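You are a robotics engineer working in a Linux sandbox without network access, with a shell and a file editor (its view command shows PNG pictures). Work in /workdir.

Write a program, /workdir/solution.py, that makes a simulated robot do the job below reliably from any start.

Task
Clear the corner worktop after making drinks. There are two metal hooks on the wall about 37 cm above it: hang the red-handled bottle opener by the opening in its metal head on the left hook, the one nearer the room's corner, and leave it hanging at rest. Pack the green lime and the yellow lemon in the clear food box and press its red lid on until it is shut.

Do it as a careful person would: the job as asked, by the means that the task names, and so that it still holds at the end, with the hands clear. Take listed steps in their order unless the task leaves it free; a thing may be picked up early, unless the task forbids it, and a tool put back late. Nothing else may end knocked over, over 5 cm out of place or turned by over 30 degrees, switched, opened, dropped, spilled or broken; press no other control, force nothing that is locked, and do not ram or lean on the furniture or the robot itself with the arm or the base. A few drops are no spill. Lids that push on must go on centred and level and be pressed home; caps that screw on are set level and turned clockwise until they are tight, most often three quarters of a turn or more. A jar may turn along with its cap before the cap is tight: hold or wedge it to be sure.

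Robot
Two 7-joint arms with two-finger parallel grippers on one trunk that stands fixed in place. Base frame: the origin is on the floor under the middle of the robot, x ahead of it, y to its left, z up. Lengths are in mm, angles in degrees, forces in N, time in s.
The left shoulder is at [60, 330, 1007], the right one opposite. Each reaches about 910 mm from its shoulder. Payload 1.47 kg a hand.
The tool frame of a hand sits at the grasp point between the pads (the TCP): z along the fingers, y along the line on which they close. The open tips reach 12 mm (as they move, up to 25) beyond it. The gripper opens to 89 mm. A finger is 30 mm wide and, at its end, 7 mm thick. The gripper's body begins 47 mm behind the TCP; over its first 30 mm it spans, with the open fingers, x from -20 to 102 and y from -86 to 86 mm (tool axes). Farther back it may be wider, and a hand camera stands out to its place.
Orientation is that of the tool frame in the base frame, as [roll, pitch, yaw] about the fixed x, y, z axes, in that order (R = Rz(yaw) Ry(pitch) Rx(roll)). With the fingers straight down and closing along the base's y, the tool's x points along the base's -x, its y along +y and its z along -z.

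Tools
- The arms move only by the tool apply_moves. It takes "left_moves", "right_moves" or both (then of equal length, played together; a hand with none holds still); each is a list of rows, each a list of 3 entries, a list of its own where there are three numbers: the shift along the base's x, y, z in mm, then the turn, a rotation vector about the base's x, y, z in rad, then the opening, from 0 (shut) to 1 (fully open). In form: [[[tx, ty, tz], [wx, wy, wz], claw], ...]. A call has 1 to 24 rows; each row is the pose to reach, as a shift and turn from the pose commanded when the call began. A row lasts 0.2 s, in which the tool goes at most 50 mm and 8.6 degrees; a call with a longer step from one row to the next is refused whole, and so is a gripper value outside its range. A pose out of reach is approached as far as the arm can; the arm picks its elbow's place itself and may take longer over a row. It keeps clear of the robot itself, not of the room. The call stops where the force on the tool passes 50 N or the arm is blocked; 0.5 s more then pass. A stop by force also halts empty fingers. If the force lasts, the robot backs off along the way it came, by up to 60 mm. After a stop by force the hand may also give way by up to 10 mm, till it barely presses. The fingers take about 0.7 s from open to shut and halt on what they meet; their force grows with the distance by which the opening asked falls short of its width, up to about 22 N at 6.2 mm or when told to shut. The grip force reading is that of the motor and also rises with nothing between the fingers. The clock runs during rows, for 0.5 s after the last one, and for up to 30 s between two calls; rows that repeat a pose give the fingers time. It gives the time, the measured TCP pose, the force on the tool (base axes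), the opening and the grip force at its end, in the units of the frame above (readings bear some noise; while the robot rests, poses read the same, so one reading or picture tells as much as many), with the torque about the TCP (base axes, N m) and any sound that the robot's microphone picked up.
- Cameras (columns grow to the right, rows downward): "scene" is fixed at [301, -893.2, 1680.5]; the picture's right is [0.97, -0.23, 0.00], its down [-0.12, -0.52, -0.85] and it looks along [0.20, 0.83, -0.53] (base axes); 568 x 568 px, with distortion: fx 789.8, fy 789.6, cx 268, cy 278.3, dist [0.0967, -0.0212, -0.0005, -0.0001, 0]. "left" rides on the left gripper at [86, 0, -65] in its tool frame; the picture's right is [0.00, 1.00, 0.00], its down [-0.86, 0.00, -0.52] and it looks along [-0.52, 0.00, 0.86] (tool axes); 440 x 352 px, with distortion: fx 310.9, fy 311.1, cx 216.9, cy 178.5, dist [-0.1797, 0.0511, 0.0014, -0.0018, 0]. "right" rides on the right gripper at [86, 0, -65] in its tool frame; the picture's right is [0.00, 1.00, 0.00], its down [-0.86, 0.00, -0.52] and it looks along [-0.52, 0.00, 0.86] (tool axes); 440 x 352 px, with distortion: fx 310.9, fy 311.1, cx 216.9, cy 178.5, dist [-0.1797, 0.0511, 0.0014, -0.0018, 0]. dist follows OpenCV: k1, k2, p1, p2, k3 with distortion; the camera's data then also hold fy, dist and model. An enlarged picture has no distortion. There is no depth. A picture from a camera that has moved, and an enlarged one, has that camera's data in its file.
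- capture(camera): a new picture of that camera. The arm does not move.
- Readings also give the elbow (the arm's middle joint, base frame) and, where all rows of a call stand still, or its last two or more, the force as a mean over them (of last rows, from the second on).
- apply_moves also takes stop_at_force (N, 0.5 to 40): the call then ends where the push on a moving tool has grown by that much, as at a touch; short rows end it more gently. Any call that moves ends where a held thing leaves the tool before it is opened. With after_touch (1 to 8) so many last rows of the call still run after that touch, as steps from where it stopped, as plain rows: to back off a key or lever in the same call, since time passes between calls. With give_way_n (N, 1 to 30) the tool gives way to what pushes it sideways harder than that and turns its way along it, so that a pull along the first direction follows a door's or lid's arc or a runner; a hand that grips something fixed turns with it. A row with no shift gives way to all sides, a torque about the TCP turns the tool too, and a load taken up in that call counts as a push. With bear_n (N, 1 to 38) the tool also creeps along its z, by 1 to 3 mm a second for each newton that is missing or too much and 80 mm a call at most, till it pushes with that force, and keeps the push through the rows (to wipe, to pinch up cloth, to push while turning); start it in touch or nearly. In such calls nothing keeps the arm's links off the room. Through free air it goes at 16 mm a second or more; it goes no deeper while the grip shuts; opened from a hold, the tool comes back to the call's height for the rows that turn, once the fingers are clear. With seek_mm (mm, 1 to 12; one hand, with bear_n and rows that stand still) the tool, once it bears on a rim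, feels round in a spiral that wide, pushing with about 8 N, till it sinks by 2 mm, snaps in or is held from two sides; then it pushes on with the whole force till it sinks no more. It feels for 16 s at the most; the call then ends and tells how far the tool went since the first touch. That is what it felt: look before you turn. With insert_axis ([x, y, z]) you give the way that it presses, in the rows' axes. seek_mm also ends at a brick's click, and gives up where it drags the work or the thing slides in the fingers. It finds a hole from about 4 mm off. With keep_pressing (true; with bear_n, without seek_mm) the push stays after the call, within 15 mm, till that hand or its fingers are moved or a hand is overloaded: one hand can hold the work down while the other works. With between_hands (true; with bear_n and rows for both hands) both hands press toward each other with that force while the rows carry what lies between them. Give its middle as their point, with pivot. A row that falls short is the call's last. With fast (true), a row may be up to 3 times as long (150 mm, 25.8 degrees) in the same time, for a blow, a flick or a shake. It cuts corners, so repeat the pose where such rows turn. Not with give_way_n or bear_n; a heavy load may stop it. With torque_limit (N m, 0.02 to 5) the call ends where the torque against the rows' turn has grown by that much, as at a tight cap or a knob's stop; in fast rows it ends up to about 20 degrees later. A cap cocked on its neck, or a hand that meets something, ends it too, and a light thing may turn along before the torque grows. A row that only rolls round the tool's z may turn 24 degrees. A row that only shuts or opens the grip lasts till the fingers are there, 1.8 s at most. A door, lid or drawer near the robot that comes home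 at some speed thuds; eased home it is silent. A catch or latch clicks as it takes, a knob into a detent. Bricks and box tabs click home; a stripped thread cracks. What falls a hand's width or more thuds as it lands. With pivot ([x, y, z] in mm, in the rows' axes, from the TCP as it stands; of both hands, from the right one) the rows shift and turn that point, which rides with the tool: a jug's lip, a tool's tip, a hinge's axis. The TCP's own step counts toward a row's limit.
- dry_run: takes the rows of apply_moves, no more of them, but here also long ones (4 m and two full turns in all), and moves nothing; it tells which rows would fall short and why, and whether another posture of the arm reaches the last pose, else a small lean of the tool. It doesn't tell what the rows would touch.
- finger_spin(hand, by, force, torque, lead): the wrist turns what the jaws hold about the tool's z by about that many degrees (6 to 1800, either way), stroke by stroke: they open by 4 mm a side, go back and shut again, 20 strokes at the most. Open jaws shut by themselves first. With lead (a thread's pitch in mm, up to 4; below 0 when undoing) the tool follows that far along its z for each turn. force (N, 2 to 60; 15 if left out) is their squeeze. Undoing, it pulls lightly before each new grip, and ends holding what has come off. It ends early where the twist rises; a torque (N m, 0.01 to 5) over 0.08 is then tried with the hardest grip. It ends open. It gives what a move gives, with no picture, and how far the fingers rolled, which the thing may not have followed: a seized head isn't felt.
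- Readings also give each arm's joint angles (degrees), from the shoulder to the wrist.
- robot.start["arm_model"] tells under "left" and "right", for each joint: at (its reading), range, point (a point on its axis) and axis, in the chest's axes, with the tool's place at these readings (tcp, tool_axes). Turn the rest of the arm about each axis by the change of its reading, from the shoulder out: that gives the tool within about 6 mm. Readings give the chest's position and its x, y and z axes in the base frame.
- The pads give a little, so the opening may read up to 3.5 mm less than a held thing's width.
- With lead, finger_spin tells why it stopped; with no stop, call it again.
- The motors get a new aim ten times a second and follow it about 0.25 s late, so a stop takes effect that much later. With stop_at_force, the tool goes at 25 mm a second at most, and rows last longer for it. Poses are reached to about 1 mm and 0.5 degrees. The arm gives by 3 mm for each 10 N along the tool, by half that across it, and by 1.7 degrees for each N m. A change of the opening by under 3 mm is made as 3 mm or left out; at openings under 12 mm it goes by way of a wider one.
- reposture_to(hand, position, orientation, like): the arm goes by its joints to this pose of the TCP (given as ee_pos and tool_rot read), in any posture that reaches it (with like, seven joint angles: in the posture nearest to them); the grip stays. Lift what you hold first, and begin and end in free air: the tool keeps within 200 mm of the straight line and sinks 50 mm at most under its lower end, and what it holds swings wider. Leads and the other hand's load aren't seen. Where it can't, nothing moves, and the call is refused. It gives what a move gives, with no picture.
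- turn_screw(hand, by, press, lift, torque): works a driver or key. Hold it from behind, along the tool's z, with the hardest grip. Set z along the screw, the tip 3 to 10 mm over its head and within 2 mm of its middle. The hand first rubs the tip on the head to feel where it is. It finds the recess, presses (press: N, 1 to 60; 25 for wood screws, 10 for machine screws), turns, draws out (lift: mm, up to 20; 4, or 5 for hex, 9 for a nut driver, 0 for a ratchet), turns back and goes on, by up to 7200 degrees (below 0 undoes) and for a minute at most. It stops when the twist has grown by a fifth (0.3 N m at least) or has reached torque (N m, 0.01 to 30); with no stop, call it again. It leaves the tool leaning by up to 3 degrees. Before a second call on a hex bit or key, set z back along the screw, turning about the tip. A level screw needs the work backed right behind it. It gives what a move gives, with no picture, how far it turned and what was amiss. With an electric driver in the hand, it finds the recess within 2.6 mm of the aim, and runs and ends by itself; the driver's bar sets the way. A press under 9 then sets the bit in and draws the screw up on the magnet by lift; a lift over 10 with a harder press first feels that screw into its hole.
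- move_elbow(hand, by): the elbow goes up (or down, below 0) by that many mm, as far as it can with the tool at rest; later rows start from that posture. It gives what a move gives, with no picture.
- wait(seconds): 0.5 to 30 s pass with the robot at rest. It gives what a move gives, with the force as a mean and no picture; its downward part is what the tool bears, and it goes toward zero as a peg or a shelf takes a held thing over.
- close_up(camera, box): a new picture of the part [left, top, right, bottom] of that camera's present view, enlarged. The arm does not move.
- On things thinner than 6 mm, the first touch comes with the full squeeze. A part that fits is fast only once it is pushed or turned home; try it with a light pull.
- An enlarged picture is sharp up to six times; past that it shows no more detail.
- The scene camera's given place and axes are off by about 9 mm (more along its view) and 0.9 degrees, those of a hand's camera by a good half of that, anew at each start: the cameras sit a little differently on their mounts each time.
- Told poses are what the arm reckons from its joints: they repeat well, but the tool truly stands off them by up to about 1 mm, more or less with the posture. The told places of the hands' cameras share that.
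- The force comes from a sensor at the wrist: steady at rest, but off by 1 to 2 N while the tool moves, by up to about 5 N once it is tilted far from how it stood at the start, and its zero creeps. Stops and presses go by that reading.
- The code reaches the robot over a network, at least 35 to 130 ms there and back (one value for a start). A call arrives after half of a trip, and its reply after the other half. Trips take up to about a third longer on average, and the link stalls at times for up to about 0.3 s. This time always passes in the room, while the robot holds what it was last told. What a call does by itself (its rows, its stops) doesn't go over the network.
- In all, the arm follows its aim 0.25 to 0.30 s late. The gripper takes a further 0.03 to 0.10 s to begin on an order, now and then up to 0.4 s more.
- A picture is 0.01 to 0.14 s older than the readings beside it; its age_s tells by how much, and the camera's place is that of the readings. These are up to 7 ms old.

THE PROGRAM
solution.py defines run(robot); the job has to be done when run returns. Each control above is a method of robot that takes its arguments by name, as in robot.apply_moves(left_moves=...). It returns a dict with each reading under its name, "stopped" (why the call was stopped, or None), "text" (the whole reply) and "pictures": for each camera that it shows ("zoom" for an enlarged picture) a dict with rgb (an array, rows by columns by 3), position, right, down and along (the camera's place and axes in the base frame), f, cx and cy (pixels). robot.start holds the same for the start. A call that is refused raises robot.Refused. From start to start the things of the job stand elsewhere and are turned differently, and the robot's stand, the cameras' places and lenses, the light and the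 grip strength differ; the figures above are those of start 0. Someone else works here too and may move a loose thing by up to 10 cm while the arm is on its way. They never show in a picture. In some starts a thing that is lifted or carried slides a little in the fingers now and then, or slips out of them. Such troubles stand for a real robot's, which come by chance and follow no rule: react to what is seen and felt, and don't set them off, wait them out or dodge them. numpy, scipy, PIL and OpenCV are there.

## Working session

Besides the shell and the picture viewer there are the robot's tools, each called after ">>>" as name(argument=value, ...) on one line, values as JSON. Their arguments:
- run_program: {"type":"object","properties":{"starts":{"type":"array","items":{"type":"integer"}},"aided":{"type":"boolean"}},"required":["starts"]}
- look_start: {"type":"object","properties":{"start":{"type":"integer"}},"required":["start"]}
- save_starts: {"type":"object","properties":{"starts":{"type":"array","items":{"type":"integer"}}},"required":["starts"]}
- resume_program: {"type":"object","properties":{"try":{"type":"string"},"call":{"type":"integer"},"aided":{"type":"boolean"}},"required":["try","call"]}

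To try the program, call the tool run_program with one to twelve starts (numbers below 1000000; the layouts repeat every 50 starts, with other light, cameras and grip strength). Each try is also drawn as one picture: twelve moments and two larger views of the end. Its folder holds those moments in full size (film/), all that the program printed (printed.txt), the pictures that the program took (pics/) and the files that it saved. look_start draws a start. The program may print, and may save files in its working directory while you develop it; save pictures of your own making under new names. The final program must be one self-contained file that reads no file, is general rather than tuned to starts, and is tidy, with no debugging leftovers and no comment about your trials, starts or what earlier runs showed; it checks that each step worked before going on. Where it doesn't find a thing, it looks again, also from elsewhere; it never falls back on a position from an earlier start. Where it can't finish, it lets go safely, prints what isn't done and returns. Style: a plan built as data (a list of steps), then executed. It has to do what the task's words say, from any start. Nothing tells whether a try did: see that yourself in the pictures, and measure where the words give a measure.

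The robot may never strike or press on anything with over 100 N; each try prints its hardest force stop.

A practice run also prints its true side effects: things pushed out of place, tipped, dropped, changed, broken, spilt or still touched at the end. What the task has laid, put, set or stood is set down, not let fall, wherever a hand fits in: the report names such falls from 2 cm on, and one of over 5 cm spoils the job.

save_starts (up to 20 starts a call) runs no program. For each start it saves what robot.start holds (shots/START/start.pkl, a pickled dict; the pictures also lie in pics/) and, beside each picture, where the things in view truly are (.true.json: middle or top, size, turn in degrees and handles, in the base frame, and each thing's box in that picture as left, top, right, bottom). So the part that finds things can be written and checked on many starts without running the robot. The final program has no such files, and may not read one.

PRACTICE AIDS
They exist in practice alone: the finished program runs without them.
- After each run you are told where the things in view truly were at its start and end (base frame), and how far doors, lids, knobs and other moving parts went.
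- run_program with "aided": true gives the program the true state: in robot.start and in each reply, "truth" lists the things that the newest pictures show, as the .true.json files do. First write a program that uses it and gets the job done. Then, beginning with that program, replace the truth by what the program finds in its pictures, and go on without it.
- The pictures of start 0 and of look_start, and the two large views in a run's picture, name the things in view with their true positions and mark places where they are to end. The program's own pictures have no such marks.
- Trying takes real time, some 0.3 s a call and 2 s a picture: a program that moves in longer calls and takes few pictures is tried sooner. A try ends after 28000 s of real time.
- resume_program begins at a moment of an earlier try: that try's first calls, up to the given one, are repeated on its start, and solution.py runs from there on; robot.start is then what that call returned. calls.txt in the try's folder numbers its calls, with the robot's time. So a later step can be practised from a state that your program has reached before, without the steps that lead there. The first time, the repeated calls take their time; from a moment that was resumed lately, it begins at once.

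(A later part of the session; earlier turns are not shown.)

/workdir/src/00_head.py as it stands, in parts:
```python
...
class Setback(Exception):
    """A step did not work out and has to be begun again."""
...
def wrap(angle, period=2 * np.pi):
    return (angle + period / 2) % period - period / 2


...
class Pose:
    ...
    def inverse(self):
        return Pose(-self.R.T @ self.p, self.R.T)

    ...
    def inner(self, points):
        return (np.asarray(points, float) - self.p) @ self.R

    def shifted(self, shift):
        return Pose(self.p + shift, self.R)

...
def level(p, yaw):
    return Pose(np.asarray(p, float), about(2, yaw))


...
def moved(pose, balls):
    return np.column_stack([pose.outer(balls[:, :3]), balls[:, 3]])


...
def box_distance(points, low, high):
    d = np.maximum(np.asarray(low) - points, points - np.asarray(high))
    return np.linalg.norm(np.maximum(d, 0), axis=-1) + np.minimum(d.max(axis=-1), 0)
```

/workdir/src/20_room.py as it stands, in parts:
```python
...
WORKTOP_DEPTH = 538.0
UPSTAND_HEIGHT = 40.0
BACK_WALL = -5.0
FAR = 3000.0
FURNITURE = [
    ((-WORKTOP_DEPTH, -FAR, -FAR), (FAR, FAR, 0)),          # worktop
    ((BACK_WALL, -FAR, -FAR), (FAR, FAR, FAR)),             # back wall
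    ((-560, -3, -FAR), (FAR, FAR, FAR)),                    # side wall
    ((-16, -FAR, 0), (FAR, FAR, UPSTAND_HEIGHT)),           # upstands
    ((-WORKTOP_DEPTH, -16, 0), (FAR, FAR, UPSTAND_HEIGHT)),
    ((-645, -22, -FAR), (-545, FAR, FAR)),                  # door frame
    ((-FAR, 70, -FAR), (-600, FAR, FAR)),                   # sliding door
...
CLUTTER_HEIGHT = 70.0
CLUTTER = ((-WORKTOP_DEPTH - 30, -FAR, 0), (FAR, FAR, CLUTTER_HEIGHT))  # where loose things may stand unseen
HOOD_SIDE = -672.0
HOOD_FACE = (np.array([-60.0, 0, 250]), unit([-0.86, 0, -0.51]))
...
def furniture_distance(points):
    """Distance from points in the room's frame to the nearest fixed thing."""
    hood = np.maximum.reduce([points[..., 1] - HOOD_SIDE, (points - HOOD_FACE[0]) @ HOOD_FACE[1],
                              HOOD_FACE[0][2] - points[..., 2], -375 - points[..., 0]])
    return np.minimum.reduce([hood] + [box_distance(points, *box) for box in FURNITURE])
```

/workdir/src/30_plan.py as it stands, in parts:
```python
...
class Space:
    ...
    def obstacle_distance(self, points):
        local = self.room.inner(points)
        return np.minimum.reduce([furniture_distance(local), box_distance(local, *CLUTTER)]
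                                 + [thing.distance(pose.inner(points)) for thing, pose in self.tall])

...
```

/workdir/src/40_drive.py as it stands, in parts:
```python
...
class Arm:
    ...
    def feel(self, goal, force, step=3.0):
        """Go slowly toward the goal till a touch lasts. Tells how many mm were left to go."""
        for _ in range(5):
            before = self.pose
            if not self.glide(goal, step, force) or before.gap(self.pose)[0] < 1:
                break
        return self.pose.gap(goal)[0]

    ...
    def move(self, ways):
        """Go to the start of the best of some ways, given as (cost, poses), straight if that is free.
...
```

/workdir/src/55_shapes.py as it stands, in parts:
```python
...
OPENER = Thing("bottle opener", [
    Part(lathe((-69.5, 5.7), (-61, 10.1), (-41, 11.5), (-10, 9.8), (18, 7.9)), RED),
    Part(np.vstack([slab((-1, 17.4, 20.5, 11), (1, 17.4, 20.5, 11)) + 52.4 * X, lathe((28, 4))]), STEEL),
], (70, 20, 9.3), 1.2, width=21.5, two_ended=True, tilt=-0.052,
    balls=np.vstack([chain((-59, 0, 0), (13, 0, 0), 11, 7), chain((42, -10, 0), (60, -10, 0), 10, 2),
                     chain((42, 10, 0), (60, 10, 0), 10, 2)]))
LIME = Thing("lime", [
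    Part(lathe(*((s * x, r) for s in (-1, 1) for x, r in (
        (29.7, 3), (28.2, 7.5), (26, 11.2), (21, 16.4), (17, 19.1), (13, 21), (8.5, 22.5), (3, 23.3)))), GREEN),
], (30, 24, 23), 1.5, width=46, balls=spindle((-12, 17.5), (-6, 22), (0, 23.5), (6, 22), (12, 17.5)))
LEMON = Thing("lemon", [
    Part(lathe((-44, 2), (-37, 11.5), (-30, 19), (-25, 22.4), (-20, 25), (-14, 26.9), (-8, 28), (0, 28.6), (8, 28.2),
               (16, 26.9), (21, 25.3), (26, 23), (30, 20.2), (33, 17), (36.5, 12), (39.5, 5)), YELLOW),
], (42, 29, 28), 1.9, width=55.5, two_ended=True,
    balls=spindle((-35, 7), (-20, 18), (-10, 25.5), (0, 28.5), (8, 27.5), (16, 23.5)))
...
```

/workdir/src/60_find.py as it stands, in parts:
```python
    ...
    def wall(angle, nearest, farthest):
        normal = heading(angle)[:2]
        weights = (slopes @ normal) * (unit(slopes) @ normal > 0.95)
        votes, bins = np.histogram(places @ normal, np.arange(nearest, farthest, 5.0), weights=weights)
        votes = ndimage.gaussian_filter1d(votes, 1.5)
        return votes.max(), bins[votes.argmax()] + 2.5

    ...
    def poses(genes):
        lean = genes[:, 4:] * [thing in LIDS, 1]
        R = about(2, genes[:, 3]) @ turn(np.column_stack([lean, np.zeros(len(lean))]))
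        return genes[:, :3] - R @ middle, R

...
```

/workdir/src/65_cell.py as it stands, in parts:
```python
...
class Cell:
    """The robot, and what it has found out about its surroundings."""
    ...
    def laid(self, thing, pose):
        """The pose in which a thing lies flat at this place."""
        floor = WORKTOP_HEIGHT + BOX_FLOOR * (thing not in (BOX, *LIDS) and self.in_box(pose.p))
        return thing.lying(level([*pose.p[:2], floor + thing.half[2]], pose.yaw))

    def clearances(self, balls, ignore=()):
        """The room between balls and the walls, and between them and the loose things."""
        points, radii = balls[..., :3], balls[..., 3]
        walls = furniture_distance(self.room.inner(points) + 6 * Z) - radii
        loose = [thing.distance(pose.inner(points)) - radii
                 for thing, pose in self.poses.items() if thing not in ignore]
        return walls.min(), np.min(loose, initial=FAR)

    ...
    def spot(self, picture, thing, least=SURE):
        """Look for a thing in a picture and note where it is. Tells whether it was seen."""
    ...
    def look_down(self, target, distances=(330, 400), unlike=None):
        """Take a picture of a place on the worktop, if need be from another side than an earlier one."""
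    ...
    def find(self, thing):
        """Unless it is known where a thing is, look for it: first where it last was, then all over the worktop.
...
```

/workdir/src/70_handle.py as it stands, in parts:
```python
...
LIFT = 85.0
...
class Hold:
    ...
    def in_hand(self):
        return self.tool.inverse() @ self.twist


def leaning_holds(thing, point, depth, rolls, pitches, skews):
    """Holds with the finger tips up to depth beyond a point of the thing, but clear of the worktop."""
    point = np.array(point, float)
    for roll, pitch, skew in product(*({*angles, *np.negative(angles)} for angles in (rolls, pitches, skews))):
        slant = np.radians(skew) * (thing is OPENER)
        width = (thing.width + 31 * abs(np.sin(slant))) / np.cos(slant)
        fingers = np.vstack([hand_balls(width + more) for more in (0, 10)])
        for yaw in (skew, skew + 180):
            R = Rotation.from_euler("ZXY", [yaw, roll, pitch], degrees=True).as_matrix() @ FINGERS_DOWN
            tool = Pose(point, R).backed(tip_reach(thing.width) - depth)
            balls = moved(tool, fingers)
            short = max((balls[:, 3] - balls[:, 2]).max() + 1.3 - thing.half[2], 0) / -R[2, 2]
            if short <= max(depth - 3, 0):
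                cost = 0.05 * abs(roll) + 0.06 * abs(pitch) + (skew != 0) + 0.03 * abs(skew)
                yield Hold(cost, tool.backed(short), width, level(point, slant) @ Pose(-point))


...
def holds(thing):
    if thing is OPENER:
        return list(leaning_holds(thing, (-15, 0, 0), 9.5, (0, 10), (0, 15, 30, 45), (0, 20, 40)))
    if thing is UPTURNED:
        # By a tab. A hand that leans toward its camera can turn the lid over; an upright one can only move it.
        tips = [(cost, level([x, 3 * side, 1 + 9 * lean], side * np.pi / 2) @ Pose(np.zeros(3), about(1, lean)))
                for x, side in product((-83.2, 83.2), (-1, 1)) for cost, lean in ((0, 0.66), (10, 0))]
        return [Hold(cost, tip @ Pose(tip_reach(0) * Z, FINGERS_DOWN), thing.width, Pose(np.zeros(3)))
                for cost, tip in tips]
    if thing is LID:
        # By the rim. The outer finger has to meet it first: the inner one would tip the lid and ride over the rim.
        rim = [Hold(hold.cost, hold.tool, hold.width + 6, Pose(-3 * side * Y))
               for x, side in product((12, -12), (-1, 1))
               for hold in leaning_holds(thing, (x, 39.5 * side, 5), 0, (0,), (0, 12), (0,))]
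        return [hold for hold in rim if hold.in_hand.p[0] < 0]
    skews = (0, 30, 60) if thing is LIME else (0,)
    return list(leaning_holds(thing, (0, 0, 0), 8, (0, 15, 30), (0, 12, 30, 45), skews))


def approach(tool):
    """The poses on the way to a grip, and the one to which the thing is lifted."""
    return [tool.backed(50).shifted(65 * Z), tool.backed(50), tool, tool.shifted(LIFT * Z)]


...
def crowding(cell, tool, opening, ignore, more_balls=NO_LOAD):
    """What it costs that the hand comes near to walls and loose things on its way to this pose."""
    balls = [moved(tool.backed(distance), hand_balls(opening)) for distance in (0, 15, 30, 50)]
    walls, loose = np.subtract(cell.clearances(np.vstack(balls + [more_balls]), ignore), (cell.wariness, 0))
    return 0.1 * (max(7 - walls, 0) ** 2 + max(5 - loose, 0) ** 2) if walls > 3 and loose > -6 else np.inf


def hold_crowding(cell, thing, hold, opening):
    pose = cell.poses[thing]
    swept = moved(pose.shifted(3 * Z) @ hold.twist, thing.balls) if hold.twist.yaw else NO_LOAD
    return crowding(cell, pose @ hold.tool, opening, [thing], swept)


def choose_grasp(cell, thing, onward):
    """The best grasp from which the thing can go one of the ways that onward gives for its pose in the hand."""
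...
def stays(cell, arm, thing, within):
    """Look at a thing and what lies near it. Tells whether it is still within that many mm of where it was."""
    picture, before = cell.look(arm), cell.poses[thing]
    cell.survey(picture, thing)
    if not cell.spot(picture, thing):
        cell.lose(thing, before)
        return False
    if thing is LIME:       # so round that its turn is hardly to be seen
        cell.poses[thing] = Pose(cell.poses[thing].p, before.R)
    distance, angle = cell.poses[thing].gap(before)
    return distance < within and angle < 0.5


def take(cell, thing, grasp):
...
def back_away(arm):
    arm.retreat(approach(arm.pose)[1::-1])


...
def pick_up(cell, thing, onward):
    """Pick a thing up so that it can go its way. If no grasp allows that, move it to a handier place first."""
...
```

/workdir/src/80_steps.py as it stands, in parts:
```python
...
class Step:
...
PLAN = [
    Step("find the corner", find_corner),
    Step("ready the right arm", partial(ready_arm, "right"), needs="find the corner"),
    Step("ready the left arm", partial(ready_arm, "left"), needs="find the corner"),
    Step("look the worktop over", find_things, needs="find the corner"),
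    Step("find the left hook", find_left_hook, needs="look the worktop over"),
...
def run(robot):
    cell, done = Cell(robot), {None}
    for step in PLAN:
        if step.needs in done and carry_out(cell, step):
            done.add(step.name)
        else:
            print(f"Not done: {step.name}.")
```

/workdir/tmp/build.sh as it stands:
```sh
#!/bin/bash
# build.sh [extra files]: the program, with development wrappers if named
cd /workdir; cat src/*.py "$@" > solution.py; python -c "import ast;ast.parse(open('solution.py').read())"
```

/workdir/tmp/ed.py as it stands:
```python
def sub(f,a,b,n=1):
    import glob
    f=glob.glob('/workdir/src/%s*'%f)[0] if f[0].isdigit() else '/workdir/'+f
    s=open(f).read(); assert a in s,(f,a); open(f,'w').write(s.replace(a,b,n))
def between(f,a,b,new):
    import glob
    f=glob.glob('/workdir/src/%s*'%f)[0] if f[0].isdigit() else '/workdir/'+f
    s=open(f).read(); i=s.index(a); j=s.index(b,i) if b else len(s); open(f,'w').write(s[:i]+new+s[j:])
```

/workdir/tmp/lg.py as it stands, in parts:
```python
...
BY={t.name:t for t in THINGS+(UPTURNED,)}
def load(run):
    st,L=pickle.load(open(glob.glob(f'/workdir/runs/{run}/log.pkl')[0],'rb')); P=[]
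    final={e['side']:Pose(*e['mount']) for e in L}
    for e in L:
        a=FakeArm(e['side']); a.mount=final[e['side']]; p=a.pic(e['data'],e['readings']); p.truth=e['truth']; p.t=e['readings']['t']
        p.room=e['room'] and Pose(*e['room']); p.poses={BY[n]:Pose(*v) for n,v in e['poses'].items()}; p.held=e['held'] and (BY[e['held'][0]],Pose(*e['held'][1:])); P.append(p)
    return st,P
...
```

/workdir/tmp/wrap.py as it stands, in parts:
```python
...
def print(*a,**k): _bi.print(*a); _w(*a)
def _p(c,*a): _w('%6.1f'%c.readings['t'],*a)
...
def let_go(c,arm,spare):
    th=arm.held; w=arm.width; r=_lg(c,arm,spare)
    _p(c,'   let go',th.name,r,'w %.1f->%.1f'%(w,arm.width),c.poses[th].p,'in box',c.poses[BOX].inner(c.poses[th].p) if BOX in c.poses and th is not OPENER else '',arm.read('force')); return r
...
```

```bash
cd /workdir/tmp; export OMP_NUM_THREADS=1; python - <<'E'
from ed import *
sub('20','UPSTAND_HEIGHT = 40.0','UPSTAND_HEIGHT = 44.0')
sub('20','''FURNITURE = [
    ((-WORKTOP_DEPTH, -FAR, -FAR), (FAR, FAR, 0)),          # worktop
''','''FURNITURE = [
''')
sub('20','((-560, -3, -FAR)','((-560, -1, -FAR)')
sub('20','((-WORKTOP_DEPTH, -16, 0)','((-WORKTOP_DEPTH, -13, 0)')
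sub('20','((-645, -22, -FAR)','((-645, -19, -FAR)')
sub('20','CLUTTER = ((-WORKTOP_DEPTH - 30, -FAR, 0), (FAR, FAR, CLUTTER_HEIGHT))  # where loose things may stand unseen',
 'WORKTOP = ((-WORKTOP_DEPTH - 30, -FAR, -FAR), (FAR, FAR, CLUTTER_HEIGHT))   # with what may stand on it unseen')
sub('20','HOOD_SIDE = -672.0','HOOD_SIDE = -668.0')
sub('20','to the nearest fixed thing."""','to the nearest fixed thing, the worktop apart."""')
sub('30','box_distance(local, *CLUTTER)','box_distance(local, *WORKTOP)')
sub('65','''        walls = furniture_distance(self.room.inner(points) + 6 * Z) - radii
''','''        local = self.room.inner(points)
        walls = np.minimum(furniture_distance(local), local[..., 2] + 6) - radii
''')
sub('70','''        slant = np.radians(skew) * (thing is OPENER)
        width = (thing.width + 31 * abs(np.sin(slant))) / np.cos(slant)
''','''        slant = np.radians(skew)
        if thing is OPENER:
            width = (thing.width + 31 * abs(np.sin(slant))) / np.cos(slant)
        else:
            width, slant = np.hypot(thing.width * np.cos(slant), 2 * thing.half[0] * np.sin(slant)), 0
''')
sub('70','cost = 0.05 * abs(roll) + 0.06 * abs(pitch) + (skew != 0) + 0.03 * abs(skew)','cost = 0.05 * abs(roll) + 0.06 * abs(pitch) + (skew != 0) + 0.03 * abs(skew) + 4 * (depth < 0)')
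sub('70','''    skews = (0, 30, 60) if thing is LIME else (0,)
    return list(leaning_holds(thing, (0, 0, 0), 8, (0, 15, 30), (0, 12, 30, 45), skews))
''','''    if thing is LIME:
        return list(leaning_holds(thing, (0, 0, 0), 8, (0, 15, 30), (0, 12, 30, 45), (0, 30, 60, 90)))
    # Where the lemon lies along a wall, only a shallow hold keeps the farther finger above the upstand.
    return [*leaning_holds(thing, (0, 0, 0), 8, (0, 15, 30), (0, 12, 30, 45), (0,)),
            *leaning_holds(thing, (0, 0, 0), -1, (40,), (0, 15, 30), (0,))]
''')
E
cat > ev10.py <<'E'
"""ev10.py THING N: which grasps there are for a fruit that lies at a wall."""
from lg import *
from multiprocessing import Pool
class FakeRobot:
    pass
def cell_of(run,pat):
    global Picture
    st,L=pickle.load(open(f'/workdir/runs/{run}/log.pkl','rb')); S=pickle.load(open(f'/workdir/runs/{run}/states.pkl','rb'))
    name,s=next(x for x in S if pat in x[0]); r=FakeRobot(); r.start=st; c=Cell(r); Q=lambda p: p and Pose(*p)
    c.room,c.hook=Q(s['room'])@Pose(-3.6*Y),Q(s['hook']); c.poses={BY[n]:Q(p) for n,p in s['poses'].items()}
    c.readings.update(L[10]['readings'])
    for x,a in c.arms.items():
        d=s['arms'][x]; a.rest,a.aim=d['rest'],d['aim']; a.mount=Q(d['mount'])
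    return c
def job(k):
    rng=np.random.default_rng(k); th=BY[sys.argv[1]]; run=RUNS[k%len(RUNS)]
    c=cell_of(run,'pack the '+th.name)
    for _ in range(100):
        side=rng.random()<0.5; gap=rng.uniform(0,GAP); d=rng.uniform(-0.5,0.5) if PAR else rng.uniform(-1.57,1.57)
        ext=np.hypot(th.half[0]*np.sin(d),th.half[1]*np.cos(d))
        x,y,yaw=(rng.uniform(-500,-60),-11-ext-gap,d) if side else (-16-ext-gap,rng.uniform(-660,-60),d+np.pi/2)
        pose=c.room@level([x,y,th.half[2]],yaw)
        if c.clearances(moved(pose,th.balls),[th])[1]>10: break
    c.poses[th]=pose; t=time.time()
    g=choose_grasp(c,th,partial(packing_ways,c,th)); kind='pack'
    if not g: g=choose_grasp(c,th,partial(setting_ways,c,th)); kind='set'
    return '%s %s xy %.0f %.0f gap %.0f d %.0f: '%(run[4:],'side' if side else 'back',x,y,gap,np.degrees(d))+('NONE' if not g else '%s %s cost %.1f open %.0f crowd %.1f z %s'%(kind,g.arm.side,g.hold.cost,g.opening,hold_crowding(c,th,g.hold,g.opening),g.hold.tool.R[:,2].round(2)))
RUNS=[r.split('/')[-1] for p in ('04[89]*','05[23]*') for r in sorted(glob.glob('/workdir/runs/'+p))]
if __name__=='__main__':
    GAP=float(sys.argv[3]); PAR=int(sys.argv[4])
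    for l in Pool(2).map(job,range(int(sys.argv[2]))): print(l)
E
time python ev10.py lemon 30 14 1
```

```text
start11 back xy -52 -650 gap 4 d -26: pack right cost 3.3 open 78 crowd 0.7 z [ 0.5 -0.4 -0.8]
start12 back xy -60 -91 gap 13 d -20: pack left cost 2.2 open 78 crowd 0.0 z [ 0.2 -0.5 -0.8]
start15 side xy -460 -46 gap 4 d 18: pack left cost 6.0 open 78 crowd 0.0 z [ 0.   0.6 -0.8]
start17 side xy -244 -45 gap 3 d 17: pack left cost 6.0 open 78 crowd 0.0 z [ 0.   0.6 -0.8]
start19 back xy -55 -611 gap 7 d 27: pack right cost 2.2 open 78 crowd 0.4 z [-0.2 -0.5 -0.8]
start2 back xy -56 -489 gap 11 d 1: pack left cost 1.5 open 78 crowd 1.1 z [ 0.  -0.5 -0.9]
start20 back xy -50 -435 gap 5 d -8: pack left cost 6.0 open 78 crowd 0.0 z [-0.  -0.6 -0.8]
start21 back xy -59 -525 gap 13 d 16: pack right cost 2.2 open 78 crowd 0.0 z [-0.2 -0.5 -0.8]
start4 side xy -153 -54 gap 14 d -10: pack left cost 1.5 open 78 crowd 1.3 z [ 0.   0.5 -0.9]
start6 back xy -49 -193 gap 4 d 6: pack left cost 6.0 open 78 crowd 0.0 z [-0.  -0.6 -0.8]
start8 back xy -50 -570 gap 3 d 19: pack right cost 6.0 open 78 crowd 0.3 z [-0.  -0.6 -0.8]
start9 side xy -487 -47 gap 7 d 6: pack right cost 6.0 open 78 crowd 0.0 z [ 0.   0.6 -0.8]
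start122 side xy -421 -55 gap 13 d -18: pack left cost 2.2 open 78 crowd 0.1 z [-0.2  0.5 -0.8]
start126 back xy -58 -503 gap 12 d 18: pack right cost 2.2 open 78 crowd 0.0 z [-0.2 -0.5 -0.8]
start127 back xy -51 -144 gap 5 d 12: pack left cost 6.0 open 78 crowd 0.0 z [-0.  -0.6 -0.8]
start128 back xy -57 -633 gap 11 d -9: pack right cost 1.5 open 78 crowd 1.4 z [ 0.  -0.5 -0.9]
start131 back xy -53 -451 gap 6 d -23: pack right cost 3.3 open 78 crowd 0.6 z [ 0.5 -0.4 -0.8]
start132 back xy -47 -439 gap 2 d 3: pack left cost 6.0 open 78 crowd 0.3 z [-0.  -0.6 -0.8]
start133 side xy -464 -51 gap 10 d -13: pack right cost 6.0 open 78 crowd 0.0 z [ 0.   0.6 -0.8]
start134 side xy -474 -54 gap 13 d -13: pack left cost 2.2 open 78 crowd 1.0 z [-0.2  0.5 -0.8]
start137 side xy -270 -49 gap 6 d -22: pack left cost 6.0 open 78 crowd 0.0 z [ 0.   0.6 -0.8]
start138 back xy -54 -607 gap 8 d 12: pack right cost 6.0 open 78 crowd 0.0 z [ 0.  -0.6 -0.8]
start140 side xy -213 -45 gap 3 d -24: pack left cost 6.0 open 78 crowd 0.0 z [ 0.   0.6 -0.8]
start141 back xy -56 -592 gap 9 d -21: pack right cost 2.2 open 78 crowd 0.3 z [ 0.2 -0.5 -0.8]
start100 side xy -277 -46 gap 6 d 4: pack left cost 6.0 open 78 crowd 0.0 z [ 0.   0.6 -0.8]
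start101 side xy -338 -41 gap 0 d -16: pack left cost 6.0 open 78 crowd 0.0 z [ 0.   0.6 -0.8]
start105 side xy -186 -46 gap 3 d -25: pack left cost 6.0 open 78 crowd 0.0 z [ 0.   0.6 -0.8]
start107 back xy -51 -466 gap 4 d -22: pack right cost 3.3 open 66 crowd 0.9 z [ 0.5 -0.4 -0.8]
start114 back xy -58 -641 gap 12 d 15: pack right cost 2.2 open 78 crowd 0.1 z [-0.2 -0.5 -0.8]
start118 side xy -383 -47 gap 7 d 1: pack left cost 6.0 open 78 crowd 0.0 z [ 0.   0.6 -0.8]
real	0m9.128s
user	0m17.363s
sys	0m0.166s
```

```bash
cd /workdir/tmp; export OMP_NUM_THREADS=1; python ev10.py lime 30 12 0 | cut -c1-120; python ev10.py lemon 120 20 0 | grep -c NONE;  python ev10.py lime 120 20 0 | grep NONE
```

```text
start11 back xy -49 -650 gap 3 d -83: pack right cost 2.5 open 68 crowd 0.0 z [ 0.5 -0.2 -0.8]
start12 back xy -56 -91 gap 11 d -64: pack left cost 1.8 open 68 crowd 0.0 z [ 0.5 -0.  -0.9]
start15 side xy -460 -43 gap 4 d 57: pack right cost 3.7 open 72 crowd 0.0 z [ 0.4  0.2 -0.9]
start17 side xy -244 -42 gap 3 d 54: pack left cost 3.7 open 72 crowd 0.0 z [ 0.4  0.2 -0.9]
start19 back xy -52 -611 gap 6 d 86: pack right cost 2.5 open 68 crowd 0.0 z [-0.5  0.2 -0.8]
start2 back xy -50 -489 gap 10 d 3: pack left cost 5.0 open 79 crowd 0.0 z [-0.3 -0.4 -0.8]
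start20 back xy -45 -435 gap 4 d -24: pack left cost 5.3 open 79 crowd 0.0 z [ 0.1 -0.6 -0.8]
start21 back xy -54 -525 gap 11 d 50: pack right cost 2.2 open 68 crowd 0.0 z [-0.2 -0.5 -0.8]
start4 side xy -153 -49 gap 12 d -33: pack left cost 4.1 open 72 crowd 0.0 z [ 0.1  0.5 -0.8]
start6 back xy -44 -193 gap 3 d 19: pack left cost 4.6 open 79 crowd 0.0 z [-0.2 -0.4 -0.9]
start8 back xy -47 -570 gap 2 d 59: pack right cost 3.7 open 72 crowd 0.0 z [-0.4 -0.2 -0.9]
start9 side xy -487 -42 gap 6 d 18: pack right cost 5.0 open 79 crowd 0.6 z [ 0.3  0.4 -0.8]
start122 side xy -421 -51 gap 11 d -56: pack left cost 2.2 open 68 crowd 0.0 z [-0.2  0.5 -0.8]
start126 back xy -55 -503 gap 10 d 56: pack right cost 2.2 open 68 crowd 0.0 z [-0.2 -0.5 -0.8]
start127 back xy -47 -144 gap 4 d 36: pack left cost 4.1 open 72 crowd 0.1 z [ 0.1 -0.5 -0.8]
start128 back xy -51 -633 gap 10 d -28: pack right cost 4.1 open 72 crowd 0.0 z [-0.1 -0.5 -0.8]
start131 back xy -51 -451 gap 5 d -73: pack left cost 2.5 open 68 crowd 0.0 z [ 0.5 -0.2 -0.8]
start132 back xy -42 -439 gap 2 d 10: pack left cost 6.2 open 79 crowd 6.3 z [-0.2 -0.7 -0.7]
start133 side xy -464 -46 gap 9 d -39: pack left cost 3.7 open 72 crowd 0.2 z [-0.4  0.2 -0.9]
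start134 side xy -474 -49 gap 11 d -41: pack right cost 2.2 open 56 crowd 0.8 z [-0.2  0.5 -0.8]
start137 side xy -270 -46 gap 6 d -68: pack left cost 2.2 open 68 crowd 0.0 z [-0.2  0.5 -0.8]
start138 back xy -50 -607 gap 7 d 38: pack right cost 4.4 open 72 crowd 0.1 z [-0.3 -0.4 -0.8]
start140 side xy -213 -43 gap 2 d -74: pack left cost 2.2 open 68 crowd 0.0 z [-0.2  0.5 -0.8]
start141 back xy -53 -592 gap 8 d -67: pack right cost 2.5 open 68 crowd 0.0 z [ 0.5 -0.2 -0.8]
start100 side xy -277 -40 gap 5 d 13: pack left cost 5.0 open 79 crowd 0.0 z [-0.3  0.4 -0.8]
start101 side xy -338 -39 gap 0 d -51: pack left cost 3.7 open 72 crowd 0.2 z [-0.4  0.2 -0.9]
start105 side xy -186 -44 gap 3 d -78: set left cost 2.5 open 68 crowd 0.0 z [-0.5  0.2 -0.8]
start107 back xy -49 -466 gap 4 d -68: pack right cost 5.3 open 72 crowd 0.0 z [ 0.7 -0.2 -0.7]
start114 back xy -54 -641 gap 11 d 48: pack right cost 2.2 open 68 crowd 0.1 z [-0.2 -0.5 -0.8]
start118 side xy -383 -41 gap 6 d 3: pack left cost 5.0 open 79 crowd 0.1 z [-0.3  0.4 -0.8]
2
start189 side xy -83 -50 gap 9 d 78: NONE
```

```bash
cd /workdir/tmp; cut -c1-170 wrap.py | tail -50
```

```text
_travel=Arm.travel
def _travel2(s,goal):
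    t=s.cell.readings['t']; n=len(s.shunned); r=_travel(s,goal)
    if not r or len(s.shunned)>n or s.held: _p(s.cell,'   travel',s.side,r,'shunned',len(s.shunned)-n,'%.0fs'%(s.cell.readings['t']-t),np.degrees(goal).round())
    return r
Arm.travel=_travel2
_lg=let_go
def let_go(c,arm,spare):
    th=arm.held; w=arm.width; r=_lg(c,arm,spare)
    _p(c,'   let go',th.name,r,'w %.1f->%.1f'%(w,arm.width),c.poses[th].p,'in box',c.poses[BOX].inner(c.poses[th].p) if BOX in c.poses and th is not OPENER else '',arm.re
_dr=drag
def drag(c,th,pull):
    _p(c,'  DRAG',th.name,pull); return _dr(c,th,pull)
_sd=set_down
def set_down(c,arm):
    _p(c,'  SET DOWN',arm.held.name); return _sd(c,arm)
_mm=measure_mount
def measure_mount(p):
    f=_mm(p); _w('   mount %.2f'%f.support,f.pose.p-CAMERA_MOUNT.p); return f
def _state(c):
    P=lambda p: p and (p.p,p.R)
    return dict(room=P(c.room),hook=P(c.hook),poses={t.name:P(p) for t,p in c.poses.items()},missing={t.name:P(p) for t,p in c.missing.items()},
        arms={s:dict(mount=P(a.mount),rest=a.rest,aim=a.aim) for s,a in c.arms.items()},t=c.readings['t'],n=_N[0],home=P(c.box_home),shut=c.shut)
_co=carry_out
def carry_out(c,step):
    _STATES.append((step.name,_state(c)))
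    _p(c,'STEP',step.name,'(real %.0fs, call %d)'%(_tm.time()-_T0,_N[0])); r=_co(c,step)
    if 'corner' in step.name or 'ready' in step.name: _p(c,'   room',c.room.p,'%.2f'%np.degrees(c.room.yaw))
    if 'hook' in step.name and r: _p(c,'   hook',c.hook.p,c.room.inner(c.hook.p))
    return r
_tried=tried
def tried(action,*a):
    def f(*a):
        try: return action(*a)
        except Exception as e:
            if not isinstance(e,Setback) and type(e).__name__!='Refused': print('BUG',' | '.join('%s:%d'%(x.name,x.lineno) for x in _tb.extract_tb(e.__traceback__)[-5:]),
            raise
    return _tried(f,*a)
_cf=Arm.can_follow
def _cf2(s,poses):
    r=_cf(s,poses)
    if not r: _p(s.cell,'   cannot follow',s.side,np.degrees(s.q).round())
    return r
Arm.can_follow=_cf2
_run=run
def run(robot):
    try: _run(robot)
    except Exception: print(_tb.format_exc())
    finally:
        _pk.dump(({k:v for k,v in robot.start.items()},_LOG),open('log.pkl','wb')); _pk.dump(_TRACE,open('trace.pkl','wb')); _pk.dump(_STATES,open('states.pkl','wb')); pr
```

```bash
cd /workdir/tmp; cat > exp_wall.py <<'E'

def _to_wall(th,cell):
    rng=np.random.default_rng(int(abs(sum(cell.robot.start['left_ee_pos']))*10)+len(th.name)+cell.tries['x'+th.name]); cell.tries['x'+th.name]+=1
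    cell.find(th)
    for _ in range(200):
        side=rng.random()<0.5; gap=rng.uniform(1.5,6); d=rng.uniform(-0.25,0.25)
        ext=np.hypot(th.half[0]*np.sin(d),th.half[1]*np.cos(d))
        x,y,yaw=(rng.uniform(-480,-100),-11-ext-gap,d) if side else (-16-ext-gap,rng.uniform(-640,-100),d+np.pi/2)
        target=cell.room@level([x,y,th.half[2]],yaw)
        if cell.clearances(moved(target,th.balls),[th])[1]>50: break
    def ways(in_hand):
        out=[]
        for flip in (0,np.pi):
            tool=target@level(np.zeros(3),flip)@in_hand.inverse()
            out.append((crowding(cell,tool,max(th.width,59*(th is LIME))+8,[th]),[tool.shifted(LIFT*Z),*approach(tool)[2::-1]]))
        return [w for w in out if w[0]<np.inf]
    _p(cell,'  TARGET',th.name,x,y,'gap',round(gap,1),'d',round(np.degrees(d)))
    if not choose_grasp(cell,th,ways): raise Setback('set-up: no grasp')
    arm=pick_up(cell,th,ways)
    way=arm.move(ways(arm.in_hand))
    arm.feel(way[1].shifted(-6*Z),2)
    let_go(cell,arm,10); cell.poses[th]=cell.laid(th,cell.poses[th]); back_away(arm)
    cell.tries.clear()
    pic=cell.look_down(target.p); cell.spot(pic,th)
    _p(cell,'  LIES',th.name,cell.room.inner(cell.poses[th].p),np.degrees(wrap(cell.poses[th].yaw-target.yaw+d,np.pi)))
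PLAN[4:6]=[Step('set-up lemon',partial(_to_wall,LEMON),needs='look the worktop over'),Step('set-up lime',partial(_to_wall,LIME),needs='look the worktop over')]
E
./build.sh tmp/wrap.py tmp/exp_wall.py
```

```text
(no output)
```

>>> run_program(starts=[243,2,12,15,17,21,27,41], aided=true)

```text
start 243: the program ran to its end; ended at 323 s after 171 calls; force stops 0; side effects: none; picture: runs/054_start243/film.png
truly, at the start (base frame, mm): bottle opener middle [837.0, 377.0, 812.0], turned 23.0 degrees; left corner hook top [903.0, 208.0, 1172.0], turned -90.0 degrees; lime middle [425.0, 462.0, 823.0], turned 178.0 degrees; food box middle [558.0, 285.0, 830.0], turned 90.0 degrees; lemon middle [689.0, 1.0, 828.0], turned -90.0 degrees; light switch middle [505.0, 490.0, 1236.0], turned to 6.0 degrees (shut -6.0, open 6.0)
truly, at the end (base frame, mm): bottle opener middle [837.0, 377.0, 812.0], turned 23.0 degrees; left corner hook top [903.0, 208.0, 1172.0], turned -90.0 degrees; lime middle [549.0, 245.0, 828.0], turned -118.0 degrees; food box middle [556.0, 285.0, 830.0], turned 90.0 degrees; light switch middle [505.0, 490.0, 1236.0], turned to 6.0 degrees (shut -6.0, open 6.0)
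truly, parts that move: light switch turns from -6 (shut) to 6 (open) degrees: 6 at the start, 6 to 6 on the way, 6 at the end; left pan cupboard door turns from 0 (shut) to 88 (open) degrees: 0 at the start, 0 to 0 on the way, 0 at the end
Setback: set-up: no grasp.
END real 355s

start 2: the program ran to its end; ended at 745 s after 399 calls; force stops 0; side effects: food box was pushed out of place; picture: runs/054_start2/film.png
truly, at the start (base frame, mm): bottle opener middle [522.0, 317.0, 812.0], turned 93.0 degrees; left corner hook top [803.0, 208.0, 1172.0], turned -90.0 degrees; lime middle [650.0, 301.0, 823.0], turned -179.0 degrees; food box middle [621.0, 164.0, 830.0], turned -162.0 degrees; lemon middle [596.0, 3.0, 828.0], turned 97.0 degrees
truly, at the end (base frame, mm): bottle opener middle [522.0, 317.0, 812.0], turned 93.0 degrees; left corner hook top [803.0, 208.0, 1172.0], turned -90.0 degrees; lime middle [564.0, 103.0, 824.0], turned 158.0 degrees; food box middle [568.0, -8.0, 843.0], turned -76.0 degrees; lemon middle [779.0, 364.0, 828.0], turned 93.0 degrees; light switch middle [405.0, 490.0, 1236.0], turned to 6.0 degrees (shut -6.0, open 6.0)
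truly, parts that move: light switch turns from -6 (shut) to 6 (open) degrees: 6 at the start, 6 to 6 on the way, 6 at the end
Setback: the lime slipped out of the hand.
Setback: the food box is not to be seen.
Setback: the food box is not to be seen.
Setback: the food box is not to be seen.
Setback: the food box is not to be seen.
Setback: the food box is not to be seen.
Setback: the food box is nowhere to be seen.
Setback: the food box is nowhere to be seen.
Setback: the food box is nowhere to be seen.
Not done: pack the lime.
Not done: pack the lemon.
Not done: put the lid on.
Not done: press the lid shut.
Not done: put the food box back.
Not done: leave the lid shut.
END real 844s

start 12: the program ran to its end; ended at 621 s after 329 calls; force stops 0; side effects: none; picture: runs/054_start12/film.png
truly, at the start (base frame, mm): bottle opener middle [718.0, 244.0, 812.0], turned -109.0 degrees; left corner hook top [853.0, 158.0, 1172.0], turned -90.0 degrees; lime middle [534.0, 198.0, 823.0], turned -96.0 degrees; food box middle [474.0, 82.0, 830.0], turned -178.0 degrees; lemon middle [693.0, -54.0, 828.0], turned -178.0 degrees
truly, at the end (base frame, mm): bottle opener middle [718.0, 244.0, 812.0], turned -109.0 degrees; left corner hook top [853.0, 158.0, 1172.0], turned -90.0 degrees; lime middle [447.0, 90.0, 828.0], turned 162.0 degrees; food box middle [483.0, 83.0, 830.0], turned -176.0 degrees; lemon middle [514.0, 87.0, 833.0], turned -53.0 degrees; light switch middle [455.0, 440.0, 1236.0], turned to 6.0 degrees (shut -6.0, open 6.0)
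truly, parts that move: light switch turns from -6 (shut) to 6 (open) degrees: 6 at the start, 6 to 6 on the way, 6 at the end
Setback: the lemon is nowhere to be seen.
END real 708s

start 15: the program ran to its end; ended at 336 s after 174 calls; force stops 0; side effects: none; picture: runs/054_start15/film.png
truly, at the start (base frame, mm): bottle opener middle [775.0, 362.0, 812.0], turned 52.0 degrees; left corner hook top [853.0, 158.0, 1172.0], turned -90.0 degrees; lime middle [606.0, 169.0, 823.0], turned -94.0 degrees; food box middle [506.0, 24.0, 830.0], turned 156.0 degrees; lemon middle [660.0, -66.0, 828.0], turned 1.0 degrees; light switch middle [455.0, 440.0, 1236.0], turned to 6.0 degrees (shut -6.0, open 6.0); lid middle [509.0, -130.0, 813.0], turned 0.0 degrees
truly, at the end (base frame, mm): bottle opener middle [775.0, 362.0, 812.0], turned 52.0 degrees; left corner hook top [853.0, 158.0, 1172.0], turned -90.0 degrees; food box middle [504.0, 22.0, 830.0], turned 157.0 degrees; light switch middle [455.0, 440.0, 1236.0], turned to 6.0 degrees (shut -6.0, open 6.0)
truly, parts that move: light switch turns from -6 (shut) to 6 (open) degrees: 6 at the start, 6 to 6 on the way, 6 at the end
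END real 426s

start 17: the program ran to its end; ended at 370 s after 192 calls; force stops 0; side effects: none; picture: runs/054_start17/film.png
truly, at the start (base frame, mm): bottle opener middle [699.0, 345.0, 812.0], turned 88.0 degrees; left corner hook top [853.0, 158.0, 1172.0], turned -90.0 degrees; lime middle [440.0, 198.0, 823.0], turned -8.0 degrees; food box middle [416.0, 55.0, 830.0], turned -124.0 degrees; lemon middle [734.0, 39.0, 828.0], turned -180.0 degrees; lid middle [509.0, -130.0, 813.0], turned 0.0 degrees
truly, at the end (base frame, mm): bottle opener middle [699.0, 345.0, 812.0], turned 88.0 degrees; left corner hook top [853.0, 158.0, 1172.0], turned -90.0 degrees; food box middle [412.0, 57.0, 830.0], turned -123.0 degrees; light switch middle [455.0, 440.0, 1236.0], turned to 6.0 degrees (shut -6.0, open 6.0)
truly, parts that move: left pan cupboard door turns from 0 (shut) to 88 (open) degrees: 0 at the start, 0 to 0 on the way, 0 at the end; light switch turns from -6 (shut) to 6 (open) degrees: 6 at the start, 6 to 6 on the way, 6 at the end
END real 480s

start 21: the program ran to its end; ended at 334 s after 170 calls; force stops 0; side effects: none; picture: runs/054_start21/film.png
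truly, at the start (base frame, mm): bottle opener middle [594.0, 225.0, 812.0], turned 97.0 degrees; left corner hook top [853.0, 158.0, 1172.0], turned -90.0 degrees; lime middle [425.0, 232.0, 823.0], turned 81.0 degrees; food box middle [412.0, 81.0, 830.0], turned -132.0 degrees; lemon middle [710.0, 0.0, 828.0], turned 0.0 degrees; light switch middle [455.0, 440.0, 1236.0], turned to 6.0 degrees (shut -6.0, open 6.0)
truly, at the end (base frame, mm): bottle opener middle [594.0, 225.0, 812.0], turned 97.0 degrees; left corner hook top [853.0, 158.0, 1172.0], turned -90.0 degrees; food box middle [411.0, 82.0, 830.0], turned -132.0 degrees; light switch middle [455.0, 440.0, 1236.0], turned to 6.0 degrees (shut -6.0, open 6.0)
truly, parts that move: light switch turns from -6 (shut) to 6 (open) degrees: 6 at the start, 6 to 6 on the way, 6 at the end; left pan cupboard door turns from 0 (shut) to 88 (open) degrees: 0 at the start, 0 to 0 on the way, 0 at the end
END real 449s

start 27: the program ran to its end; ended at 314 s after 159 calls; force stops 0; side effects: none; picture: runs/054_start27/film.png
truly, at the start (base frame, mm): bottle opener middle [726.0, 339.0, 812.0], turned -107.0 degrees; lime middle [416.0, 381.0, 823.0], turned 0.0 degrees; food box middle [571.0, 106.0, 830.0], turned 111.0 degrees; lemon middle [739.0, -100.0, 828.0], turned -1.0 degrees; light switch middle [455.0, 490.0, 1236.0], turned to 6.0 degrees (shut -6.0, open 6.0)
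truly, at the end (base frame, mm): bottle opener middle [726.0, 339.0, 812.0], turned -107.0 degrees; food box middle [568.0, 105.0, 830.0], turned 110.0 degrees; lemon middle [556.0, 133.0, 833.0], turned 72.0 degrees; light switch middle [455.0, 490.0, 1236.0], turned to 6.0 degrees (shut -6.0, open 6.0)
truly, parts that move: light switch turns from -6 (shut) to 6 (open) degrees: 6 at the start, 6 to 6 on the way, 6 at the end; left pan cupboard door turns from 0 (shut) to 88 (open) degrees: 0 at the start, 0 to 0 on the way, 0 at the end
END real 354s

start 41: the program ran to its end; ended at 355 s after 174 calls; force stops 0; side effects: none; picture: runs/054_start41/film.png
truly, at the start (base frame, mm): bottle opener middle [735.0, 163.0, 812.0], turned -177.0 degrees; left corner hook top [853.0, 158.0, 1172.0], turned -90.0 degrees; lime middle [471.0, 211.0, 823.0], turned -95.0 degrees; food box middle [488.0, 11.0, 830.0], turned 176.0 degrees; lemon middle [669.0, 81.0, 828.0], turned -87.0 degrees; light switch middle [455.0, 440.0, 1236.0], turned to 6.0 degrees (shut -6.0, open 6.0)
truly, at the end (base frame, mm): bottle opener middle [735.0, 163.0, 812.0], turned -177.0 degrees; left corner hook top [853.0, 158.0, 1172.0], turned -90.0 degrees; lime middle [525.0, 2.0, 827.0], turned -30.0 degrees; food box middle [487.0, 10.0, 830.0], turned 175.0 degrees; lemon middle [456.0, 8.0, 833.0], turned 121.0 degrees; light switch middle [455.0, 440.0, 1236.0], turned to 6.0 degrees (shut -6.0, open 6.0)
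truly, parts that move: light switch turns from -6 (shut) to 6 (open) degrees: 6 at the start, 6 to 6 on the way, 6 at the end; left pan cupboard door turns from 0 (shut) to 88 (open) degrees: 0 at the start, 0 to 0 on the way, 0 at the end
END real 457s
```

```bash
cd /workdir/tmp; W=170 ./d 054_start2 "STEP set-up lemon" | head -90
```

```text
  30.4 STEP set-up lemon (real 28s, call 18)
  30.4 TARGET lemon -51.04485117799911 -133.46343598107876 gap 5.9 d -6
  30.4 grasp lemon ('left', [0.64, -0.03, -0.77], 'k0', 'o78') 6.8s
  30.4 grasp lemon ('left', [0.64, -0.03, -0.77], 'k0', 'o78') 5.5s
  45.5 #4 food box seen 0.93/0.66 [620.3 161.9 829.7] moved 4 err [-0.7 -2.1 -0.3] 0°
  45.5 #4 lemon seen 0.99/1.00 [594.8 5.2 828.4] moved 4 err [-1.2 2.2 0.4] -7°
  49.9 #5 lemon seen 0.98/1.00 [594.5 4.4 828.6] moved 1 err [-1.5 1.4 0.6] -9°
  65.8 travel left True shunned 0 7s [26. 32. -32. 99. 60. 21. -144.]
  74.2 feel left 7.0 [-0.2 -0. 7. ] [762.9 366.9 846.3] [0.3 0.1 -0.2]
  75.6 let go lemon True w 52.4->62.4 [777.6 365.7 828.9] in box [211.4 144.1 -0.7] [-0.1 0.2 -0.5]
  83.7 #6 lemon seen 0.88/1.00 [778.7 367. 828. ] moved 2 err [-0.3 3. 0. ] -5°
  83.7 LIES lemon [-50.2 -132.2 28. ] -1.6034115322115314
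  83.7 STEP set-up lime (real 89s, call 43)
  83.7 TARGET lime -43.86647814782105 -316.0140415294919 gap 3.6 d 12
  83.7 grasp lime ('left', [0.27, 0.48, -0.84], 'k0', 'o82') 18.8s
  83.7 grasp lime ('left', [0.27, 0.48, -0.84], 'k0', 'o82') 36.7s
 113.4 #7 lemon seen 0.92/1.00 [775.4 363.7 828.3] moved 5 err [-3.6 -0.3 0.3] -5°
 113.4 #7 lime seen 0.91/1.00 [647.9 299.9 823.1] moved 4 err [-2.1 -1.1 0.1] -20°
 117.6 #8 lime seen 0.57/1.00 [647.7 299.4 822.9] moved 1 err [-2.3 -1.6 -0.1] -41°
 134.6 feel left 43.2 [-0.5 0.7 43.2] [776.4 185.2 873. ] [-0.5 0.1 -1.1]
 136.0 let go lime True w 51.1->60.8 [784.8 183.8 860.2] in box [161.3 -30.8 30.6] [-0.3 0.3 0.3]
 146.4 #9 lime seen 0.83/1.00 [782.7 199.4 823.1] moved 16 err [-0.3 -0.6 -0.9] 0°
 146.4 LIES lime [-46.5 -299.8 23.1] 14.17096728264394
 146.4 STEP pack the lime (real 195s, call 63)
 146.4 grasp lime ('left', [0.49, -0.21, -0.85], 'k0', 'o79') 3.7s
 152.3 #10 lime seen 0.67/1.00 [783.3 199.5 823.1] moved 1 err [0.3 -0.5 -0.9] -1°
 156.3 #11 lime seen 0.63/1.00 [783.5 200.6 823.2] moved 1 err [0.5 0.6 -0.8] 3°
 165.1 ! apply_moves stopped in row 4 (left hand): the held thing left the tool; the commanded pose is now the measured one None
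Setback: the lime slipped out of the hand.
 172.1 #12 food box seen 0.95/1.00 [619.2 164.2 830.3] moved 0 err [-0.8 0.2 0.3] 0°
 191.8 #15 inspect lime 0.85 (array([718.7, 178.9, 822.9]), 'tilt 0', 'err [2.7 0.9 1.9] 9°')
 191.8 grasp lime ('left', [0.0, 0.0, -1.0], 'k0', 'o68') 1.2s
 196.8 #16 lime seen 0.91/1.00 [717.1 179.5 823.2] moved 2 err [1.1 1.5 2.2] 13°
 201.1 #17 lime seen 0.96/1.00 [717.8 179.6 823.3] moved 1 err [1.8 1.6 2.3] 12°
 222.7 #18 in hand 0.55 [-1.5 1.1 18.2] [179.2 12.6 -0.8] w 47.2 err [-0.2 0.2 -0.9] -2°
 222.7 #18 food box NOT SEEN 0.40/0.48 [665.4 300.3 830. ] moved 143 err [6.4 51.3 -101. ] -3°
 224.9 #19 in hand 0.54 [-2.2 1. 19.4] [179. 14.8 -1.1] w 47.2 err [-0.4 1. -1.9] -3°
 224.9 #19 food box NOT SEEN 0.11/0.99 [708.4 425.6 830. ] moved 276 err [49.4 176.6 -241. ] 88°
Setback: the food box is not to be seen.
 224.9 SET DOWN lime
 236.2 feel left 17.1 [0.3 -0.6 17.1] [479.1 86.2 847.5] [-0.1 -0.2 0.2]
 238.4 let go lime True w 46.8->62.8 [480.1 88.6 828.1] in box [-0.2 -0.2 0.1]
 250.0 #22 inspect food box 0.95 (array([558.3, 35.3, 831.2]), 'tilt 0', 'err [0.3 1.3 1.2] -0°')
 252.6 #23 food box seen 0.95/1.00 [558.6 35.7 830.7] moved 0 err [0.6 1.7 0.7] 0°
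 252.6 #23 lime seen 0.79/1.00 [476.3 90.6 823. ] moved 4 err [-0.7 0.6 1. ] 14°
 252.6 grasp lime ('left', [0.0, 0.0, -1.0], 'k0', 'o68') 0.9s
 264.7 #24 lime seen 0.98/1.00 [475.6 90. 823.1] moved 1 err [-1.4 0. 1.1] 15°
 269.0 #25 lime seen 0.99/1.00 [475.9 91. 823.2] moved 1 err [-1.1 1. 1.2] 17°
 284.1 #26 in hand 0.98 [-0.3 -2.2 18.5] [9.1 173.5 1.1] w 44.8 err [-1.7 -1.2 -0.7] 17°
 284.1 #26 food box NOT SEEN 0.07/0.87 [567. -68.1 830. ] moved 105 err [-14. -16.1 -101. ] -65°
 286.3 #27 in hand 0.75 [-1.2 -2.3 19.5] [7.9 170.7 0.8] w 44.8 err [-3.7 -1.7 -2.2] 17°
 286.3 #27 food box NOT SEEN 0.41/0.66 [355.5 -70.9 830. ] moved 230 err [-225.5 -18.9 -241. ] -62°
Setback: the food box is not to be seen.
 286.3 SET DOWN lime
 298.4 feel left 14.2 [0.7 0.1 14.2] [483.2 89.3 844.7] [-0.1 -0.3 0.7]
 299.9 let go lime True w 45.2->61.2 [480.5 89.5 825.2] in box [-0.3 -0.3 0. ]
 304.8 #28 lime seen 0.76/1.00 [477.6 93.2 823. ] moved 5 err [-0.4 -1.8 1. ] 13°
 304.8 #28 food box seen 1.00/0.64 [553.8 152.2 830.8] err [0.8 0.2 0.8] 0°
 307.4 #29 food box seen 0.99/1.00 [553.9 152.7 830.6] moved 0 err [0.9 0.7 0.6] 0°
 314.8 #32 inspect lime 0.73 (array([476.6, 92.9, 823.2]), 'tilt 0', 'err [-1.4 -2.1 1.2] 12°')
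 314.8 grasp lime ('left', [0.0, 0.0, -1.0], 'k0', 'o68') 0.9s
 319.8 #33 lime seen 0.81/1.00 [476.8 93.5 823.1] moved 1 err [-1.2 -1.5 1.1] 13°
 324.1 #34 lime seen 0.86/1.00 [476.9 93.7 823.1] moved 0 err [-1.1 -1.3 1.1] 15°
 340.4 #35 in hand 0.68 [0.4 -2.1 16.8] [-179.6 10.6 -4.5] w 45.2 err [-0.5 -1. -0. ] 16°
 340.4 #35 food box NOT SEEN 0.06/0.67 [767.8 162.7 830. ] moved 216 err [78.8 -23.3 -103. ] -61°
 342.6 #36 in hand 0.70 [-0.6 -2.8 18. ] [179.5 -7.3 8. ] w 45.2 err [-1.2 -2.9 -1.3] 14°
 342.6 #36 food box NOT SEEN 0.15/0.69 [800.8 88. 830. ] moved 258 err [112.8 -99. -242. ] 46°
Setback: the food box is not to be seen.
 342.6 SET DOWN lime
 354.0 feel left 12.8 [0.6 -0.2 12.8] [483.3 87.6 841.7] [-0.6 0.1 1. ]
 355.4 let go lime True w 45.6->61.6 [480.6 88.7 823.7] in box [-0.2 -0.1 0. ]
 361.8 #37 food box seen 0.97/1.00 [577.1 84. 830.6] err [0.1 1. 0.6] -0°
 364.5 #38 food box seen 0.96/1.00 [577.2 83.6 830.3] moved 0 err [0.2 0.6 0.3] -0°
 364.5 #38 lime seen 0.74/1.00 [481.6 91.5 823. ] moved 1 err [-0.4 -0.5 1. ] 14°
 364.5 grasp lime ('left', [0.0, 0.0, -1.0], 'k0', 'o68') 0.8s
 376.4 #39 lime seen 0.76/1.00 [479.9 90.6 823. ] moved 2 err [-2.1 -1.4 1. ] 13°
 380.8 #40 lime seen 0.84/1.00 [480.3 90.8 823. ] moved 0 err [-1.7 -1.2 1. ] 13°
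 395.6 #41 in hand 0.64 [-2.2 1.7 16.1] [-5.9 179.7 -0.3] w 44.4 err [-1.1 -0.6 0.8] 8°
 395.6 #41 food box NOT SEEN 0.20/0.61 [655.3 229.7 830. ] moved 169 err [14.3 87.7 -101. ] 50°
 397.8 #42 in hand 0.62 [-2.7 1.8 16.9] [-5.7 179.8 -0.3] w 44.4 err [-1.8 -0.7 -0.8] 8°
 397.8 #42 food box NOT SEEN 0.06/0.69 [789. 274. 830.] moved 288 err [148. 132. -241.] 64°
Setback: the food box is not to be seen.
 397.8 SET DOWN lime
 410.1 feel left 10.8 [0.8 -0.4 10.7] [561.8 86.5 838.7] [-0.1 -0.1 1. ]
 412.4 let go lime True w 44.8->60.8 [560.2 89.1 821.7] in box [-0.2 -0.2 0.2]
 423.9 #45 inspect food box 0.96 (array([655.5, 92.2, 830.7]), 'tilt 0', 'err [0.5 1.2 0.7] 1°')
 426.7 #46 food box seen 0.97/1.00 [655.5 92.8 830. ] moved 0 err [0.5 1.8 0. ] 1°
 426.7 #46 lime seen 0.72/1.00 [559.3 89.9 823. ] moved 2 err [-0.7 -0.1 1. ] 13°
 426.7 grasp lime ('left', [0.01, -0.21, -0.98], 'k0', 'o68') 1.1s
 439.1 #47 lime seen 0.86/1.00 [558.6 89.1 823.2] moved 1 err [-1.4 -0.9 1.2] 13°
```

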